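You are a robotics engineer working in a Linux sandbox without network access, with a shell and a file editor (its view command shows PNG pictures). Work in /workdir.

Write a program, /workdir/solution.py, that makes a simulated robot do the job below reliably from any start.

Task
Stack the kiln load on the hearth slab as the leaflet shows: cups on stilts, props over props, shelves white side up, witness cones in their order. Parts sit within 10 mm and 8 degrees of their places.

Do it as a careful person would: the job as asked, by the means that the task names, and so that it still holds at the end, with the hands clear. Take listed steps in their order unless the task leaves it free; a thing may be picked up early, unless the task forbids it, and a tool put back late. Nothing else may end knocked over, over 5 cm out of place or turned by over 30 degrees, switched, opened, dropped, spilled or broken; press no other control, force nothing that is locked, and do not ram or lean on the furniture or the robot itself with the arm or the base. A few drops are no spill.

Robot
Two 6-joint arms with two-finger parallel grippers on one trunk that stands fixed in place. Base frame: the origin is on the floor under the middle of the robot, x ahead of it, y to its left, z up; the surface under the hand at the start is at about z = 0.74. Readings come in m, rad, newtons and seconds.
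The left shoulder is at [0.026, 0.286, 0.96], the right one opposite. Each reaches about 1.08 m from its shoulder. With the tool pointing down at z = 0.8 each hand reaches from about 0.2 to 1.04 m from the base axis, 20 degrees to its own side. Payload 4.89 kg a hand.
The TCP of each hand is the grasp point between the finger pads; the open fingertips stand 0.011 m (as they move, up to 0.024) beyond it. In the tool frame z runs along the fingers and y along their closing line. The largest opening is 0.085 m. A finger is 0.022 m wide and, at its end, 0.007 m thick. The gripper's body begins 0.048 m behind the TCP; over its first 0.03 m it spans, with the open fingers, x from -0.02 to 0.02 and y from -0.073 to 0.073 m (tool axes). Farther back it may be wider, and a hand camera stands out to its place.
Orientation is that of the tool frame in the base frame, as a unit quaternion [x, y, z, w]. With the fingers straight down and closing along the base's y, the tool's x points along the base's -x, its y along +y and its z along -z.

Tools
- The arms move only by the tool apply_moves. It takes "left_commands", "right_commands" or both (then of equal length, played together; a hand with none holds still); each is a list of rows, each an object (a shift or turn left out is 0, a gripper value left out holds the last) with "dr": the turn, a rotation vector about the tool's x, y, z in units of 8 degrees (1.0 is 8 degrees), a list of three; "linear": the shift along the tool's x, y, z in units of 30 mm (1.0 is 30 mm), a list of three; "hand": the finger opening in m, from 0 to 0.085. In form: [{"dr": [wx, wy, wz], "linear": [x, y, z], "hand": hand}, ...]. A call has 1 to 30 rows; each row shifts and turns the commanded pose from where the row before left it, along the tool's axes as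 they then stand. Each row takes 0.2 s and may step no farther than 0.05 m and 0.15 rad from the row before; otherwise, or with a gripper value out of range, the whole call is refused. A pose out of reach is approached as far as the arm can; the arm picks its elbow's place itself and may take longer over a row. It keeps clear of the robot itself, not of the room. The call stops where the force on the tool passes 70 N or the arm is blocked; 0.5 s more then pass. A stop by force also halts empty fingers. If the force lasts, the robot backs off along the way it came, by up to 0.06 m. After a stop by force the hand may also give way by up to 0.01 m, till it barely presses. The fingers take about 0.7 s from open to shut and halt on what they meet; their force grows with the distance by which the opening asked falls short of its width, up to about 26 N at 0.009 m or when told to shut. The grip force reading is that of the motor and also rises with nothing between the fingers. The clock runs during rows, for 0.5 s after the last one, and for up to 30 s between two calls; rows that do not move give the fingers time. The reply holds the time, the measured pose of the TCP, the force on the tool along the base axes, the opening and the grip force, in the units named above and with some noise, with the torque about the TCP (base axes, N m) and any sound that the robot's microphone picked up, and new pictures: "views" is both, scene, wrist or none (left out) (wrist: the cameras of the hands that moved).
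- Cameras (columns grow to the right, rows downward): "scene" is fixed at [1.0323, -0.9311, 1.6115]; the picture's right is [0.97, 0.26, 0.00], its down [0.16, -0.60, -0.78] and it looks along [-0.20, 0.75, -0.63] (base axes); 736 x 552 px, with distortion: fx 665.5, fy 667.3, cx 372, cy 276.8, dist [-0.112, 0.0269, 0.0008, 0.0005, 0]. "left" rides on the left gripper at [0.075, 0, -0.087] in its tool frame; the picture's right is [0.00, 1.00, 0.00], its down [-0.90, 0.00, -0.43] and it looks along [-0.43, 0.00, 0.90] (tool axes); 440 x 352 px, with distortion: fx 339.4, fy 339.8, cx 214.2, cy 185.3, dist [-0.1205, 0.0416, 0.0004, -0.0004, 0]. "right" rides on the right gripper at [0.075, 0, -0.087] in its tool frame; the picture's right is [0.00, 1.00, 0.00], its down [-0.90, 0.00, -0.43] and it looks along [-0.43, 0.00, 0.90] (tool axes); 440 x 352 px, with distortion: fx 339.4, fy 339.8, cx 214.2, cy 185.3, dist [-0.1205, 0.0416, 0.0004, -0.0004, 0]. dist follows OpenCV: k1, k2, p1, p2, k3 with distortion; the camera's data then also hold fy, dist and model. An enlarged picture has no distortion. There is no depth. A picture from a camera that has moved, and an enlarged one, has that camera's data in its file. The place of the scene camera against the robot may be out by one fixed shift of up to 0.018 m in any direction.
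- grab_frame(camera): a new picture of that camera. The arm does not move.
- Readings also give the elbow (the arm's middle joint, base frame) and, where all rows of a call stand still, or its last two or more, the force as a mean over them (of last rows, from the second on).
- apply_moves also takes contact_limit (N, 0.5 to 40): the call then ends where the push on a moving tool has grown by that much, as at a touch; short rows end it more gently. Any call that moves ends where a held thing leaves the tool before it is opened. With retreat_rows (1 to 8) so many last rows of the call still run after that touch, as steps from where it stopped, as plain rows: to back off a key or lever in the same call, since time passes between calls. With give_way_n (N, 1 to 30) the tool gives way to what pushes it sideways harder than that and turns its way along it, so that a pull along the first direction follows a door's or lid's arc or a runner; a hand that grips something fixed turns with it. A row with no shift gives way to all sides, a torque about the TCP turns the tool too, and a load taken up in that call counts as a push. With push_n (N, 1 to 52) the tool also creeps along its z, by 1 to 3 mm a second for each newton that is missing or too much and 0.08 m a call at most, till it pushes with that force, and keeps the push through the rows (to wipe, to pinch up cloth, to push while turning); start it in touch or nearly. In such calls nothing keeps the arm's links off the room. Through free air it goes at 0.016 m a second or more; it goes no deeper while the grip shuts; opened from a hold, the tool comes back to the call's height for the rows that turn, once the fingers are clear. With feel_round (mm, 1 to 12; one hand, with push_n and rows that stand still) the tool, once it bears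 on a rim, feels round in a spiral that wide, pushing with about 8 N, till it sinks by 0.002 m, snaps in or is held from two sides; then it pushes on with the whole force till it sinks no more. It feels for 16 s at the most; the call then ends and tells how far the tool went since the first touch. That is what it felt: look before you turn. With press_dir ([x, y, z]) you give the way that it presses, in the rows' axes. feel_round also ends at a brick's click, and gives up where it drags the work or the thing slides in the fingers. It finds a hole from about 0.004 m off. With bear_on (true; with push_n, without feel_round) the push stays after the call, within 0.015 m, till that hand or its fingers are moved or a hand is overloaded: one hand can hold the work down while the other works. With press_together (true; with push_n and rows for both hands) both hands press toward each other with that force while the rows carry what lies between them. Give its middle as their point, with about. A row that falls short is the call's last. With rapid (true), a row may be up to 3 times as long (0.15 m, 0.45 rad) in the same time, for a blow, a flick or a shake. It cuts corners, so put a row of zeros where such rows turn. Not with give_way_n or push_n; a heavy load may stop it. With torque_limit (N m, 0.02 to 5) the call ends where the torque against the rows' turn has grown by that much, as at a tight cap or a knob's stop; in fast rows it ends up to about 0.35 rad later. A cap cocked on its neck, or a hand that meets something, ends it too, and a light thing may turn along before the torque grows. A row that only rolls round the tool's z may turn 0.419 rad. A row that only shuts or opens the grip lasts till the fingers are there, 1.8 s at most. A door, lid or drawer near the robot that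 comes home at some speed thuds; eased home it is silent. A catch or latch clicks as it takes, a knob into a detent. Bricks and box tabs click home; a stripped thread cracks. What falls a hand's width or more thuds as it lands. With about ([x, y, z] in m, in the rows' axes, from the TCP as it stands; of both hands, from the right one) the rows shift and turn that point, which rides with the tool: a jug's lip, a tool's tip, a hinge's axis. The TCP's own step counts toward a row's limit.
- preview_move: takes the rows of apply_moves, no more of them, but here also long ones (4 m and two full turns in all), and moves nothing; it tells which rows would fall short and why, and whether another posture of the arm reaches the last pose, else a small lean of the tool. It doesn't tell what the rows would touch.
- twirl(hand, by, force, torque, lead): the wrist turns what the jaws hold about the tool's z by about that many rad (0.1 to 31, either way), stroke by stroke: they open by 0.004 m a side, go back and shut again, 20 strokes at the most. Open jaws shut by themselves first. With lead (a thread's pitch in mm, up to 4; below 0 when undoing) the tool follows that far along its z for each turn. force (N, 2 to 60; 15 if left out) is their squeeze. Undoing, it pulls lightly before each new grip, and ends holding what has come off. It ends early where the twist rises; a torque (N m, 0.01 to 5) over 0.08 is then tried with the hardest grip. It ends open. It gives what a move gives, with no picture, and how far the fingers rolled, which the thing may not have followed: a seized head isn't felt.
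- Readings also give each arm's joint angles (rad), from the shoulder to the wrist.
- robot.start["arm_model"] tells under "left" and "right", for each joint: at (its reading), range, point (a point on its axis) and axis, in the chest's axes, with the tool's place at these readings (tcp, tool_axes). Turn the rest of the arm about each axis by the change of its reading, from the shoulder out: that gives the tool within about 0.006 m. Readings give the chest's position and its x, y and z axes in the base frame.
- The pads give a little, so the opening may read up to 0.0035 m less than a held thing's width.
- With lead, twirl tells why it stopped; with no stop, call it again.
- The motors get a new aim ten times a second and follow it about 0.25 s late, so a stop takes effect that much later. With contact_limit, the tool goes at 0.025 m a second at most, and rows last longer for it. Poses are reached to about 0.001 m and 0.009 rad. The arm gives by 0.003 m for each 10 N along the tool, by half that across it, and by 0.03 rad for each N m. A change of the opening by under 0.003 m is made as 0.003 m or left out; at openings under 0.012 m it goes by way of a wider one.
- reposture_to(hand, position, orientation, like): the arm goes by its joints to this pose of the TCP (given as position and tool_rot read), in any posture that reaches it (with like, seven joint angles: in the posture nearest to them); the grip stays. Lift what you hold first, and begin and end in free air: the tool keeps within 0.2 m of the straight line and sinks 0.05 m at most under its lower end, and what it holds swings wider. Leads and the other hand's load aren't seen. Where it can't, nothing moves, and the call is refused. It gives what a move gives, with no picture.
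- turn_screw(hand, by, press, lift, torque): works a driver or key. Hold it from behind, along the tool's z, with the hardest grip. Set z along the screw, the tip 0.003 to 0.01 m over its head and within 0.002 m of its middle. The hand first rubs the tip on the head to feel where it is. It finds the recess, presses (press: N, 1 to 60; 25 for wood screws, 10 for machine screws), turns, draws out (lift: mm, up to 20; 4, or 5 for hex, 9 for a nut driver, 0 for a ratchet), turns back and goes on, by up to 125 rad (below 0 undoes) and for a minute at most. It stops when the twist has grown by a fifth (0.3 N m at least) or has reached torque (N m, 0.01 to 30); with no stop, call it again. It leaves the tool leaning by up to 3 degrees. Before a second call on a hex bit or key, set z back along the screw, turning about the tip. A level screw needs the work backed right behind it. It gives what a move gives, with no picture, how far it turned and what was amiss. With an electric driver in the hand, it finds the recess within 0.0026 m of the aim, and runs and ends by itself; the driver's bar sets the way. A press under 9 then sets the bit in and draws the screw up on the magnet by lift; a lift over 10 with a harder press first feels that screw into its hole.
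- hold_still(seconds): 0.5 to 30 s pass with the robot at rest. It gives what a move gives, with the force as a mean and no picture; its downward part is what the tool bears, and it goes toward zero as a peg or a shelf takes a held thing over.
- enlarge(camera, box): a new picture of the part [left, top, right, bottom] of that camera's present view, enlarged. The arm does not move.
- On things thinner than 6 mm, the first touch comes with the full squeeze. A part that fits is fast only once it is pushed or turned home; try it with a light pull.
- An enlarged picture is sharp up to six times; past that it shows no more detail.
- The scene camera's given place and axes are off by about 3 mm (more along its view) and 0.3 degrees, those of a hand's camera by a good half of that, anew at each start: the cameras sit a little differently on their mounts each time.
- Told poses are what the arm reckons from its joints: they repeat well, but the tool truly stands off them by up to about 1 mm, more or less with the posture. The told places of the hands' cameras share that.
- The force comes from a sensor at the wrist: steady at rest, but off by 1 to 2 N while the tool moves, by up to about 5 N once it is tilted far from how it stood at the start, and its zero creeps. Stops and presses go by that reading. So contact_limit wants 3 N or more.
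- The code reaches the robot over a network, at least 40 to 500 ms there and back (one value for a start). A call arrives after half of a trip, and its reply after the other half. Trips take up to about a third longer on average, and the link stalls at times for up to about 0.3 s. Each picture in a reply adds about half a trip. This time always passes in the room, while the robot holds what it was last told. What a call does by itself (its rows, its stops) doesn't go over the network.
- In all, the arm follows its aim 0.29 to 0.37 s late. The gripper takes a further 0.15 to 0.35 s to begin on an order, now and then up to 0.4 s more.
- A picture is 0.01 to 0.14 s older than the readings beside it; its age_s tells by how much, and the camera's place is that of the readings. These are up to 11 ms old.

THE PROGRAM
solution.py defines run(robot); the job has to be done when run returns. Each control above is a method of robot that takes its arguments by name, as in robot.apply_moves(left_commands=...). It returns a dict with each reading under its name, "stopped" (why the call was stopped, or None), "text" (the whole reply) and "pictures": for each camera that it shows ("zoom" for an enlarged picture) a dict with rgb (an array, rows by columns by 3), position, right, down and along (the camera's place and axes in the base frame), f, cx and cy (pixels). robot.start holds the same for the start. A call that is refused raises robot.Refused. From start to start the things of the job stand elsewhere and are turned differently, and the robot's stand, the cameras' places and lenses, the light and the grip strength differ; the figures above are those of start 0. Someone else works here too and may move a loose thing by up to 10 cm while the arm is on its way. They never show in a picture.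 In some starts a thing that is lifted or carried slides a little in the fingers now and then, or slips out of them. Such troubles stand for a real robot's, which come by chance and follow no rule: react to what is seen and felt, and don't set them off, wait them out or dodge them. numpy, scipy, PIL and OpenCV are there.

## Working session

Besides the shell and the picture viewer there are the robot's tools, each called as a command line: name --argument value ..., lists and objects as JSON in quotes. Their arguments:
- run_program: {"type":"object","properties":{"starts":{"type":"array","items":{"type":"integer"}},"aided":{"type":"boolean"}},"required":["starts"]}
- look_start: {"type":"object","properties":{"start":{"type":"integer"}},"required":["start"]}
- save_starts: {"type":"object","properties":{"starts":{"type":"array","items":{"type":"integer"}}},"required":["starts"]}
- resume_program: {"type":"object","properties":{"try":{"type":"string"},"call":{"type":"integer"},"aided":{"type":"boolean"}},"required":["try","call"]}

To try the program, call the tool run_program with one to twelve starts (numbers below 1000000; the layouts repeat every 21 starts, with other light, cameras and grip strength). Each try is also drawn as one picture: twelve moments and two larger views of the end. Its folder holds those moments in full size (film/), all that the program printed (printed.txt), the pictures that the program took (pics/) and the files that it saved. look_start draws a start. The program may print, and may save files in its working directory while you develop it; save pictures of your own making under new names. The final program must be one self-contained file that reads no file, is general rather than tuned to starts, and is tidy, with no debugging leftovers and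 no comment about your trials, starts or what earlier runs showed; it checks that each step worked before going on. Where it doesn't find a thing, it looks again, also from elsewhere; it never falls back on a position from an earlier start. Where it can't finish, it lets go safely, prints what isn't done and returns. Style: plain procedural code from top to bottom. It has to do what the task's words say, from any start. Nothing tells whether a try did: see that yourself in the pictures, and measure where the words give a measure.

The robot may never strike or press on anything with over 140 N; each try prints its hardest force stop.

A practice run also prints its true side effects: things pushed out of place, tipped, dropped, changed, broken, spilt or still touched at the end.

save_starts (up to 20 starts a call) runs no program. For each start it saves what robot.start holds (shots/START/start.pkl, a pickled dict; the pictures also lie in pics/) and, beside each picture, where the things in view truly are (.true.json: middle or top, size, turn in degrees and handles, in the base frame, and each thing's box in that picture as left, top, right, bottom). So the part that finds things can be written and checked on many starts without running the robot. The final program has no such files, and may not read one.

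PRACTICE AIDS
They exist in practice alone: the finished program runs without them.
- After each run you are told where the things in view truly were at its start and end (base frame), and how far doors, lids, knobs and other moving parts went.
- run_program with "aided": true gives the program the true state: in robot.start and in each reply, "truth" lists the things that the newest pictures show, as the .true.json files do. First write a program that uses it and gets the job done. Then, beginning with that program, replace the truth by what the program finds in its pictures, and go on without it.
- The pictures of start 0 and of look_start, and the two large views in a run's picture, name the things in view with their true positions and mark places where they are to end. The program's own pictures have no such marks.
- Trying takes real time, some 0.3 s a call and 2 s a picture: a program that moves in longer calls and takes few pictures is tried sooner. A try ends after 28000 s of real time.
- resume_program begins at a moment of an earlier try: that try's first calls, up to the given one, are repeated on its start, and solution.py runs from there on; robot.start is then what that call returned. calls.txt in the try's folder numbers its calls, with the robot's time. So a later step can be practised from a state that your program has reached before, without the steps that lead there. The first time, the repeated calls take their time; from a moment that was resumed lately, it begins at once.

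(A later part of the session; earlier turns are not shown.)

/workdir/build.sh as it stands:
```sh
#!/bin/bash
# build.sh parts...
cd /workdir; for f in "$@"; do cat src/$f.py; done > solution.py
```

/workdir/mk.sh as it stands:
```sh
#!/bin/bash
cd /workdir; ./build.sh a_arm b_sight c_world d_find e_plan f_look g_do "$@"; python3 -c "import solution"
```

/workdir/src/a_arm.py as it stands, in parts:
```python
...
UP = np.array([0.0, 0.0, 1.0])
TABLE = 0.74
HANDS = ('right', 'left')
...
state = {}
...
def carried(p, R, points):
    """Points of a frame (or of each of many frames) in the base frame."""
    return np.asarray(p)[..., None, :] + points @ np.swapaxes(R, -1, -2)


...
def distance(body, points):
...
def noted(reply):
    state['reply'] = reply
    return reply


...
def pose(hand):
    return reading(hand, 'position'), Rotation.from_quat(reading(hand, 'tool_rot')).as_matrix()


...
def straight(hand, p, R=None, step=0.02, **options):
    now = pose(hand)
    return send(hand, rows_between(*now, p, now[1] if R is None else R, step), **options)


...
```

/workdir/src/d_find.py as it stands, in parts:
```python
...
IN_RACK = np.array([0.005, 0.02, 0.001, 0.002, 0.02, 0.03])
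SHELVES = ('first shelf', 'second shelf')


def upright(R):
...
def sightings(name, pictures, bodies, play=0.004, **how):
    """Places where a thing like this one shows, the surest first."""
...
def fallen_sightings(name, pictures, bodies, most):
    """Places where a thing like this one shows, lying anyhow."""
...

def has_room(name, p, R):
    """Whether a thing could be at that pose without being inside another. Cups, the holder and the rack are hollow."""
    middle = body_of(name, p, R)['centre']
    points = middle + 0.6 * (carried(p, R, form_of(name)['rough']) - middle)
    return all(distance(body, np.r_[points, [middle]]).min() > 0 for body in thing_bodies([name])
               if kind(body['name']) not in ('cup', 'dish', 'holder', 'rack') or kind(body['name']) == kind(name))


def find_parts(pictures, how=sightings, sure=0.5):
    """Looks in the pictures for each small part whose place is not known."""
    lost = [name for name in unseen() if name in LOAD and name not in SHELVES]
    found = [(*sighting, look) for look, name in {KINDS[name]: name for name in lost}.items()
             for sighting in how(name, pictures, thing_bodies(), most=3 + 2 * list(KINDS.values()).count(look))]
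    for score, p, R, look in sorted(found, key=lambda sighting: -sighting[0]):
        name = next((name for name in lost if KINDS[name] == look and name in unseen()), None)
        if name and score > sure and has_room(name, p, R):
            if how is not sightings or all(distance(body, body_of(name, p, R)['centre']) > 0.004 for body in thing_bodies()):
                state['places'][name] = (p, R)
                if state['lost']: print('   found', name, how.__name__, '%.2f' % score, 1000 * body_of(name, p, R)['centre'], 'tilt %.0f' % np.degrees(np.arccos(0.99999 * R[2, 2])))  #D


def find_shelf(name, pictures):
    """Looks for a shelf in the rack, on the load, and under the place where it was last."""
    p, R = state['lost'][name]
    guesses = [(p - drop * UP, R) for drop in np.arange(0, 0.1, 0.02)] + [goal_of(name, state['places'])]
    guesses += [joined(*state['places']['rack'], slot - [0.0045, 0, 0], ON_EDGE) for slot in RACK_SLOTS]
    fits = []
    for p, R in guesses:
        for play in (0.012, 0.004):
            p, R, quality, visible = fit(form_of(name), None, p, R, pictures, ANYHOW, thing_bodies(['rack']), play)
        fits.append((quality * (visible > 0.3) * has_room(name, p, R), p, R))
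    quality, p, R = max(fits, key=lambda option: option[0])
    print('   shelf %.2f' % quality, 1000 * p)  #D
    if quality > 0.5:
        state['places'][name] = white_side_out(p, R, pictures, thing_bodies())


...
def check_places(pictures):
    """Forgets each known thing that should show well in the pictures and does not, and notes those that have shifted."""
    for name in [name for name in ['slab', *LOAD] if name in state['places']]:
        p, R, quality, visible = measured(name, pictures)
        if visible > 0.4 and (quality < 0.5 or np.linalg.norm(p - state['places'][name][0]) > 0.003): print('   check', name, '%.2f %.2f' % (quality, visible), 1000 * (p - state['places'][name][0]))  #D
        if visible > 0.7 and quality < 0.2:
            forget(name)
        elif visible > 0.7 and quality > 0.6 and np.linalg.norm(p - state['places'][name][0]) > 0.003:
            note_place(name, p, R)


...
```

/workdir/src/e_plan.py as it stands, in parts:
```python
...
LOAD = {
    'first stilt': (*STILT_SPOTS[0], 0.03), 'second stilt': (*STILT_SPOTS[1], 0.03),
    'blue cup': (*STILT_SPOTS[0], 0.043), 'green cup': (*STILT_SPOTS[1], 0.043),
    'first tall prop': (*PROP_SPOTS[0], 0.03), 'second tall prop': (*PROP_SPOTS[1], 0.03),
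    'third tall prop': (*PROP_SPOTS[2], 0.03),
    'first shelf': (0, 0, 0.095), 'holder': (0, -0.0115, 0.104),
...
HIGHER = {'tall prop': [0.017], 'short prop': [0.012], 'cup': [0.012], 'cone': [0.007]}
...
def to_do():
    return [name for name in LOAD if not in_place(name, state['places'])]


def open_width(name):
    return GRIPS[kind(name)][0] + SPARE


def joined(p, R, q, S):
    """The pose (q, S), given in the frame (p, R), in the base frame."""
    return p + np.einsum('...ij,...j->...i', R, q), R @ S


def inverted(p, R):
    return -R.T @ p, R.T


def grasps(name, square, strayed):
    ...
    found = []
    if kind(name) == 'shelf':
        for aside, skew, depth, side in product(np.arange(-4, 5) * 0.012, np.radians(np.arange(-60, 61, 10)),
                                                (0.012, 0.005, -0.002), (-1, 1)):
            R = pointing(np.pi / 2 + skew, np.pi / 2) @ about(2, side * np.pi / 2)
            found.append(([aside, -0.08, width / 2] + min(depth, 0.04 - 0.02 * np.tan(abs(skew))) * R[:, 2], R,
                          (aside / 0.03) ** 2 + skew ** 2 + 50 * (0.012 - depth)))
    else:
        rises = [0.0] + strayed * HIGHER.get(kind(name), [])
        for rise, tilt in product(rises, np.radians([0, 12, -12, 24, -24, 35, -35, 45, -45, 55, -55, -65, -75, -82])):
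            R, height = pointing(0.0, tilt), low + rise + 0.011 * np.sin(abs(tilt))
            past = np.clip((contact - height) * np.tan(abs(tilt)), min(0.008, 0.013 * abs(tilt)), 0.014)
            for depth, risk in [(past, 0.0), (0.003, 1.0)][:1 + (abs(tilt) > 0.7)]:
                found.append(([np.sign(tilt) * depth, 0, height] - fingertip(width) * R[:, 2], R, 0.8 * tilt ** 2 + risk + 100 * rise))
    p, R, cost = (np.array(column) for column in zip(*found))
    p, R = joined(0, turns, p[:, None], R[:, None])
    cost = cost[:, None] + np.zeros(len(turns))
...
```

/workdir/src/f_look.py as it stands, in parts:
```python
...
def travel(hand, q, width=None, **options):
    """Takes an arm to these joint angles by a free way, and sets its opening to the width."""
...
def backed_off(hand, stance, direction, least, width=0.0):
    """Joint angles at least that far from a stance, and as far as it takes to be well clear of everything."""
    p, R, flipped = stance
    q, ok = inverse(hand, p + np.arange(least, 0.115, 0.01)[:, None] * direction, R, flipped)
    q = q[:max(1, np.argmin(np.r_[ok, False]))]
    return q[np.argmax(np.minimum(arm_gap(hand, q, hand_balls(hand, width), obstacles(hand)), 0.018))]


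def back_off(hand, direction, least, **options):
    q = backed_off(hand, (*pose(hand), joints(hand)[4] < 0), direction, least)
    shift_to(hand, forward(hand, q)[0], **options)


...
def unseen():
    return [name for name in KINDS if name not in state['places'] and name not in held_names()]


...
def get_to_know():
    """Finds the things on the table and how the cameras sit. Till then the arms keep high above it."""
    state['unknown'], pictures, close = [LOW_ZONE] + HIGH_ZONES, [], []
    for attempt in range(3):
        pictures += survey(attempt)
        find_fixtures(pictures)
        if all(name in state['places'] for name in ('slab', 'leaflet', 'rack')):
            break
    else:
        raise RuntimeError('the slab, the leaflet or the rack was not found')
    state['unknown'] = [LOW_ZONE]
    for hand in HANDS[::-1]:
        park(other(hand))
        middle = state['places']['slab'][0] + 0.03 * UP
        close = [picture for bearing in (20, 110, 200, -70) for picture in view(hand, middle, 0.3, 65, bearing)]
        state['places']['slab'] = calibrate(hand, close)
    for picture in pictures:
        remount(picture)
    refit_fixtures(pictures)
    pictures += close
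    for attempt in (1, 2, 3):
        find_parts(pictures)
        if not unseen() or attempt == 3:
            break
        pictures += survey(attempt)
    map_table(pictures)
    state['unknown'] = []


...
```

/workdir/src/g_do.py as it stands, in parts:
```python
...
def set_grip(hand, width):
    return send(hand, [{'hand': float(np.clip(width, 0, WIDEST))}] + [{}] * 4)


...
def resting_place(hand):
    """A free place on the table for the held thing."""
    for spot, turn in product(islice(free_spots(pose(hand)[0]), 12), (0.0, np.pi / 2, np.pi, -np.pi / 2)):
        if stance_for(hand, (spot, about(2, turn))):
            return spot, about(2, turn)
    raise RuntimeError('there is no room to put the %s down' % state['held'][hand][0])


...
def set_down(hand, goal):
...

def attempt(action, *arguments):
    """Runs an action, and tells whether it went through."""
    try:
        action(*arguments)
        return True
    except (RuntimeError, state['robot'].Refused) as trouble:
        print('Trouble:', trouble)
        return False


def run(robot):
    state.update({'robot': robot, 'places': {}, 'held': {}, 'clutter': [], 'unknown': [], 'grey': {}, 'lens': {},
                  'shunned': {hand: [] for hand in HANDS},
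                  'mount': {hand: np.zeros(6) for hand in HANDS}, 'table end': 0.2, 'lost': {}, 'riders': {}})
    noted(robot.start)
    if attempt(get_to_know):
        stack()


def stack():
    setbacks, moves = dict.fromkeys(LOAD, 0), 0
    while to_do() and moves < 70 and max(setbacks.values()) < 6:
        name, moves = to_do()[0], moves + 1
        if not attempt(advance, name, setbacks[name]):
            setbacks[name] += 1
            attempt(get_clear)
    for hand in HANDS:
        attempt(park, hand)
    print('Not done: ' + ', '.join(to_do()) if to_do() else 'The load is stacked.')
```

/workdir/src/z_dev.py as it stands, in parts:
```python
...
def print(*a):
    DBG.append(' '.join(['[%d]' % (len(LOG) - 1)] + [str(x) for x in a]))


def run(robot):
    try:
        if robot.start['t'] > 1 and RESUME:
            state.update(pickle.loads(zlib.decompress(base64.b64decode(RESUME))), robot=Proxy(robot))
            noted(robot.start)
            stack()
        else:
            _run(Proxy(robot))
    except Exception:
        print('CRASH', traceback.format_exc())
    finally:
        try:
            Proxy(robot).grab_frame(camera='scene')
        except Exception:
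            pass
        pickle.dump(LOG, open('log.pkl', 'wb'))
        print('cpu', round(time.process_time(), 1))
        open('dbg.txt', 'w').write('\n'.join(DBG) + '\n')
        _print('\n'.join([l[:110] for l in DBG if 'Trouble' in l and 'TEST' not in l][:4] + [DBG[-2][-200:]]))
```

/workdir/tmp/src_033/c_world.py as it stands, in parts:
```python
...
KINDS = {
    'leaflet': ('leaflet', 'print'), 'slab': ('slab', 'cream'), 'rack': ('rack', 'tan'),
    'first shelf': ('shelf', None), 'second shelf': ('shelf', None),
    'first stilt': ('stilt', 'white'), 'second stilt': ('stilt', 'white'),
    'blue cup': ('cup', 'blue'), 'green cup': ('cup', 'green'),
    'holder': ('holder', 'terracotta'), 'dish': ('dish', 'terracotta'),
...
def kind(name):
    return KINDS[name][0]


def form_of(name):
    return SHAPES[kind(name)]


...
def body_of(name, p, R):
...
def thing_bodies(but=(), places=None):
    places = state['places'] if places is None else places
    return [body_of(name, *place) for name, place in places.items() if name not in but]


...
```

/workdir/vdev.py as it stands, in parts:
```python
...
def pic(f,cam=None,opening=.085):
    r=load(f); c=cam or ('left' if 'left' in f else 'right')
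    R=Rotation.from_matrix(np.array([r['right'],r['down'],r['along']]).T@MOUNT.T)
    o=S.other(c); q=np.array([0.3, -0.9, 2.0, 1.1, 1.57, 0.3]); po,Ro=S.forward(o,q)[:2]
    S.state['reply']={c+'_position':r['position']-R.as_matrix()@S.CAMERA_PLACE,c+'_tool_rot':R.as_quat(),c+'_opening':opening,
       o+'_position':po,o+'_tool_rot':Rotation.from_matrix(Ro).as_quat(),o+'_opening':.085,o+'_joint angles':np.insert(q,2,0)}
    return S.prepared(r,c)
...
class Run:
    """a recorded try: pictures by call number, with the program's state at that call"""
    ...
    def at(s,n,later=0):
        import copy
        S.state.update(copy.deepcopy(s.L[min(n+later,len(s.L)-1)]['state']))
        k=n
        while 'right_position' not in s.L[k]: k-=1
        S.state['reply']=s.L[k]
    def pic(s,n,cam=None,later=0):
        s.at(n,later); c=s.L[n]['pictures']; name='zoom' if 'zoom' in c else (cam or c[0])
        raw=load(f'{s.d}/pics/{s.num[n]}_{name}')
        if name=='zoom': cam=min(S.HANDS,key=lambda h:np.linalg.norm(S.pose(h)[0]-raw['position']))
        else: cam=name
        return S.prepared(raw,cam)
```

View /workdir/tmp/v.png

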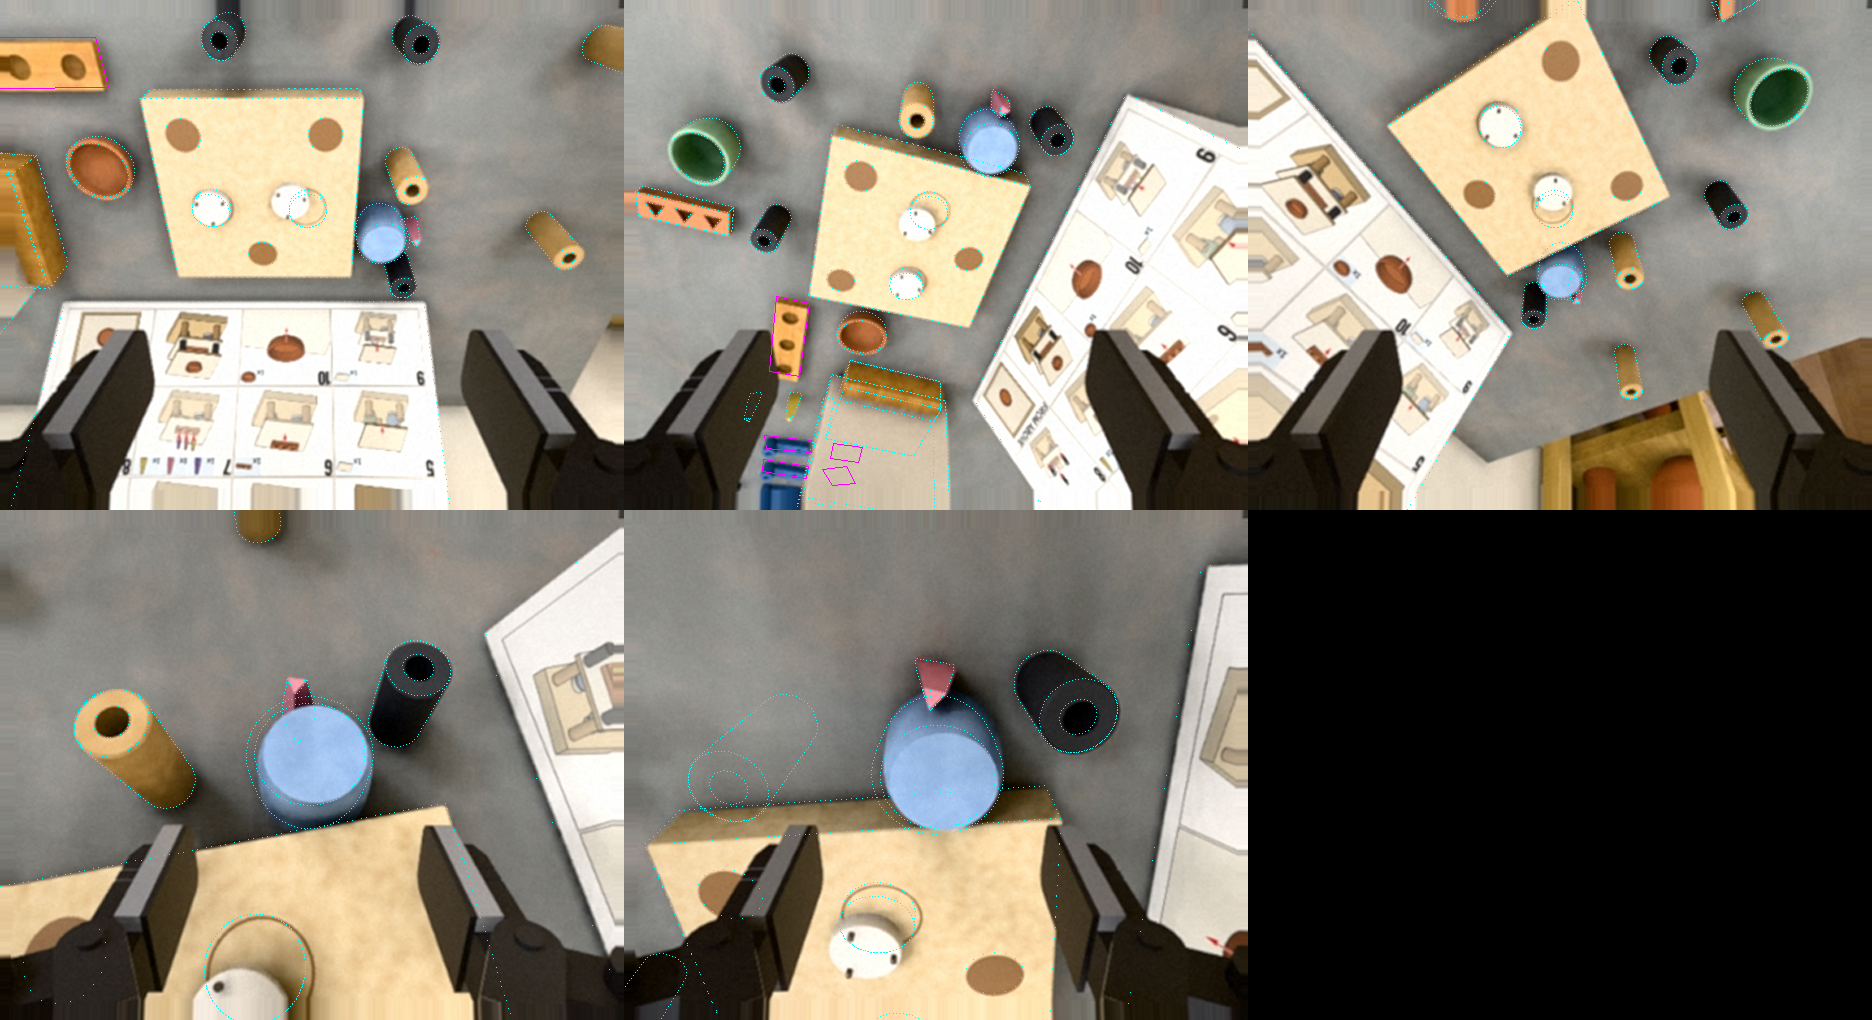

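```bash
cd /workdir && python3 - <<'E'
import re
def sub(f,a,b,n=1):
    s=open(f).read(); assert s.count(a)>=1,(f,a); open(f,'w').write(s.replace(a,b) if n==0 else s.replace(a,b,n))
sub('src/e_plan.py',"rises = [0.0] + strayed * HIGHER.get(kind(name), [])","rises = [0.0] + (HIGHER.get(kind(name), []) if strayed else [])")
s=open('src/d_find.py').read()
a=s.index('def find_parts('); b=s.index('def find_shelf(')
s=s[:a]+'''def find_parts(pictures, fallen=False, sure=0.5):
    """Looks in the pictures for each small part whose place is not known: upright on the table, or fallen anyhow."""
    lost, found = [name for name in unseen() if name in LOAD and name not in SHELVES], []
    for look, name in {KINDS[name]: name for name in lost}.items():
        most = 3 + 2 * list(KINDS.values()).count(look)
        found += [(score, p, R, look) for score, p, R in sightings(name, pictures, thing_bodies(), most=most)]
        if fallen:
            found += [(score - 0.08, p, R, look) for score, p, R in fallen_sightings(name, pictures, thing_bodies(), most)]
    for score, p, R, look in sorted(found, key=lambda sighting: -sighting[0]):
        name = next((name for name in lost if KINDS[name] == look and name in unseen()), None)
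        if name and score > sure and has_room(name, p, R):
            state['places'][name] = (p, R)
            if state['lost']: print('   found', name, '%.2f' % score, 1000 * body_of(name, p, R)['centre'], 'tilt %.0f' % np.degrees(np.arccos(0.99999 * R[2, 2])))  #D


'''+s[b:]
a=s.index('def has_room('); b=s.index('def find_parts(')
s=s[:a]+'''def has_room(name, p, R):
    """Whether a thing could be at that pose without being inside another. Some things have hollows for others."""
    middle = body_of(name, p, R)['centre']
    points = np.r_[middle + 0.6 * (carried(p, R, form_of(name)['rough']) - middle), [middle]]
    return all(distance(body, points).min() > 0 for body in thing_bodies([name])
               if kind(name) not in HOLLOWS.get(kind(body['name']), ()))


'''+s[b:]
s=s.replace("SHELVES = ('first shelf', 'second shelf')\n","SHELVES = ('first shelf', 'second shelf')\nHOLLOWS = {'holder': ('cone',), 'rack': ('shelf',), 'cup': ('cone',), 'dish': ('cone', 'short prop')}\n")
s=s.replace("if visible > 0.4 and (quality < 0.5 or","if visible > 0.4 and (quality < 0.55 or")
s=s.replace("if visible > 0.7 and quality < 0.2:","if visible > 0.7 and quality < 0.35:")
open('src/d_find.py','w').write(s)
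sub('src/f_look.py',"""        find_parts(pictures)
        find_parts(pictures, fallen_sightings, 0.65 - 0.05 * attempt)
""","""        find_parts(pictures, True, 0.57 - 0.04 * attempt)
""")
s=open('src/g_do.py').read()
a=s.index('def attempt(')
s=s[:a]+'''def attempt(action, *arguments):
    """Runs an action, and tells whether it went through."""
    try:
        action(*arguments)
        return True
    except Exception as trouble:
        print('Trouble:', trouble)
        if not isinstance(trouble, RuntimeError): print('CRASH', traceback.format_exc())  #D
        return False


def put_aside(hand):
    set_down(hand, resting_place(hand))


def put_back(hand):
    """Takes the held thing back over the place that it came from."""
    name, *grip = state['held'][hand]
    p, R = joined(*state['lost'][name], *inverted(*grip))
    travel(hand, backed_off(hand, (p, R, False), UP, 0.03))


def lower_and_open(hand):
    name = state['held'][hand][0]
    straight(hand, pose(hand)[0] * [1, 1, 0] + TABLE * UP, step=0.004, contact_limit=4)
    del state['held'][hand]
    set_grip(hand, open_width(name))
    back_off(hand, -pose(hand)[1][:, 2], 0.06)


def finish():
    """Lets go of whatever is still held, and takes the hands away."""
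    for hand in HANDS:
        for action in (put_aside, put_back, lower_and_open):
            if hand in state['held']:
                attempt(action, hand)
        attempt(park, hand)
    print('Not done: ' + ', '.join(to_do()) if to_do() else 'The load is stacked.')


def stack():
    setbacks, moves = dict.fromkeys(LOAD, 0), 0
    while to_do() and moves < 70 and max(setbacks.values()) < 6:
        name, moves = to_do()[0], moves + 1
        if not attempt(advance, name, setbacks[name]):
            setbacks[name] += 1
            attempt(get_clear)


def run(robot):
    state.update({'robot': robot, 'places': {}, 'held': {}, 'clutter': [], 'unknown': [], 'grey': {}, 'lens': {},
                  'shunned': {hand: [] for hand in HANDS},
                  'mount': {hand: np.zeros(6) for hand in HANDS}, 'table end': 0.2, 'lost': {}, 'riders': {}})
    noted(robot.start)
    if attempt(get_to_know):
        stack()
    finish()
'''
open('src/g_do.py','w').write(s)
sub('src/z_dev.py',"            stack()\n","            stack()\n            finish()\n")
sub('src/z_dev.py',"if 'Trouble' in l and 'TEST' not in l]","if ('Trouble' in l or 'CRASH' in l) and 'TEST' not in l]")
E
./mk.sh z_dev; python3 - <<'E'
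from vdev import *
import time
r=Run('038_start91')
pics=[r.pic(n) for n in (66,67,68,69) if r.L[n].get('pictures')]
r.at(69); t=time.time()
print(S.unseen())
S.check_places(pics); print(S.unseen())
S.find_parts(pics,True,0.57); print(S.unseen(),time.time()-t)
print('\n'.join(S.DBG))
E
cat tmp/t3.py
```

```text
['blue cup']
['first stilt', 'blue cup']
[] 9.402533292770386
[-1]    check first stilt 0.26 1.00 [ 0.1 -1.2 -0. ]
[-1]    check second short prop 0.79 1.00 [ 1.7  4.1 -0. ]
[-1]    found blue cup 0.82 [752.3 139.4 761.8] tilt 178
[-1]    found first stilt 0.68 [784.   47.5 776.5] tilt 0
from vdev import *
import time,sys; np.set_printoptions(precision=3)
from multiprocessing import Pool
cv2.setNumThreads(1)
def one(s):
    S.state.update(pickle.load(open(f'tmp/world{s}.pkl','rb'))); now=S.state['places']; t=time.time(); S.state['table end']=0.19 if s==18 else 0.141
    for n in now:
        if S.kind(n) not in('shelf','leaflet'): now[n][0][2]=.74
    d=lambda n:np.linalg.norm(now[n][0]-now['slab'][0])
    if d('first shelf')>d('second shelf'): now['first shelf'],now['second shelf']=now['second shelf'],now['first shelf']
    o=[]
    for k in range(40):
        if not S.to_do(): break
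        n=S.to_do()[0]
        try: P=S.next_plan(n)
        except RuntimeError as e:
            o.append('FAIL %s %s'%(n,(now[n][0]@S.BENCH).round(2))); now[n]=S.goal_of(n,now); continue
        P['was']=now[P['name']]; P['goal']=P['goal'] or (next(S.free_spots(now[n][0])),np.eye(3)); now[P['name']]=P['goal']; aside=P['goal'][0][2]<.75
        if 'shelf' in P['name']: g=P['grasp']; o.append('S %.1f ax%.0f in%.0f arm%.0f'%(P['cost'],g[0][0]*1000 if abs(g[0][0])<.06 else g[0][1]*1000,(0.08-np.abs(g[0][:2]).max())*1000,1000*np.cross(P['stance'][0]+.008*P['stance'][1][:,2]-P['was'][0],S.UP)@P['stance'][1][:,1]))
        elif aside or P['cost']>4 or P['hand']=='left': o.append('%s%s %s %.1f t%d'%('>' if aside else '',P['name'],P['hand'][0],P['cost'],np.degrees(np.arccos(-P['stance'][1][2,2]*.9999)))+(' %s %s %s'%(P['how'],P['trial'].round(3),P['gaps']) if 'how' in P else ''))
    return '%2d %.0fs '%(s,time.time()-t)+' | '.join(o)
with Pool(2) as p:
    for o in p.imap(one,range(21)): print(o)
```

```bash
cd /workdir && OMP_NUM_THREADS=1 python3 -c "exec(open('tmp/t3.py').read())" 2>&1 | cut -c1-330
```

```text
 0 15s S 3.7 ax2 in-1 arm-5 | S 0.8 ax4 in9 arm1
 1 16s S 1.2 ax10 in4 arm-5 | S 0.9 ax4 in9 arm-1
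 2 21s >second short prop l 10.3 t66 ('left', False, 0.0) [ 1.032 -1.156  0.037  0.008 -0.55  -0.341] {'0': 6.4, '2': 3.3, 'leaflet': 2.8, 'self': 0.5} | S 2.4 ax13 in-2 arm-8 | S 3.1 ax7 in3 arm0
 3 13s S 1.4 ax1 in-2 arm-4 | S 0.5 ax6 in10 arm2
 4 20s >third tall prop l 6.5 t62 ('left', True, 0.0) [ 1.214  1.098  0.052  0.005  0.151 -0.375] {'0': 11.1, '2': 11.3, 'self': 4.6} | S 6.7 ax37 in-2 arm32 | S 0.9 ax4 in9 arm-1
 5 25s >third tall prop l 6.0 t61 ('left', True, 0.0) [ 1.154  1.069  0.051  0.012  0.003 -0.375] {'0': 14.1, '2': 14.1, 'leaflet': 14.1, 'self': 5.0} | >pink cone r 4.1 t35 | S 1.9 ax2 in-1 arm5 | S 0.8 ax4 in9 arm-1
 6 28s >pink cone r 7.4 t55 | S 2.2 ax2 in-1 arm-5 | S 0.9 ax4 in9 arm-1
 7 22s >pink cone r 3.0 t12 | S 1.1 ax10 in4 arm5 | S 0.8 ax4 in9 arm-1
 8 34s >first short prop r 0.1 t0 | S 1.5 ax1 in-2 arm4 | S 1.5 ax3 in8 arm-3
 9 14s S 1.1 ax-2 in4 arm7 | S 1.0 ax4 in9 arm-1
10 15s S 0.6 ax-2 in5 arm-5 | S 0.5 ax8 in11 arm5
11 14s S 1.4 ax1 in-2 arm4 | S 0.8 ax4 in9 arm-1
12 14s S 1.3 ax1 in-2 arm4 | S 1.0 ax4 in9 arm1
13 14s S 1.4 ax1 in-2 arm4 | S 2.3 ax8 in3 arm-2
14 18s >holder r 2.7 t12 | S 1.0 ax-2 in4 arm7 | S 0.8 ax4 in9 arm1
15 34s S 1.4 ax1 in-2 arm-4 | purple cone l 4.1 t12 | S 1.1 ax4 in9 arm1
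16 22s >third tall prop r 6.4 t58 ('right', False, 0.0) [ 0.497  1.022  0.052  0.003 -0.075 -0.1  ] {'leaflet': 10.9, 'self': 5.0} | S 6.7 ax37 in-2 arm32 | purple cone l 2.8 t12 | S 1.0 ax4 in9 arm-1
17 14s S 2.1 ax10 in5 arm8 | S 0.5 ax6 in10 arm2
18 13s S 2.9 ax2 in-1 arm5 | S 10.4 ax6 in10 arm-63
19 22s >second short prop l 6.6 t62 ('left', False, 0.009) [ 0.787 -1.094  0.037  0.008 -0.079 -0.264] {'0': 12.7, '2': 11.1, 'leaflet': 10.2, 'self': 5.1} | S 1.1 ax10 in4 arm-5 | S 0.8 ax4 in9 arm1
20 26s >first tall prop r 6.5 t52 ('right', False, 0.0) [ 0.597  0.92   0.052  0.002 -0.175 -0.294] {'leaflet': 10.5, 'second short prop': 14.8, 'self': 5.0} | S 2.3 ax1 in-2 arm-4 | S 1.5 ax3 in8 arm3
```

```bash
cd /workdir && ./mk.sh z_dev && grep -n "^DROP" solution.py
```

```text
1899:DROP, DROP_SHARE, DROPPED, LUCK = (), 0.5, [], np.random.default_rng()
```

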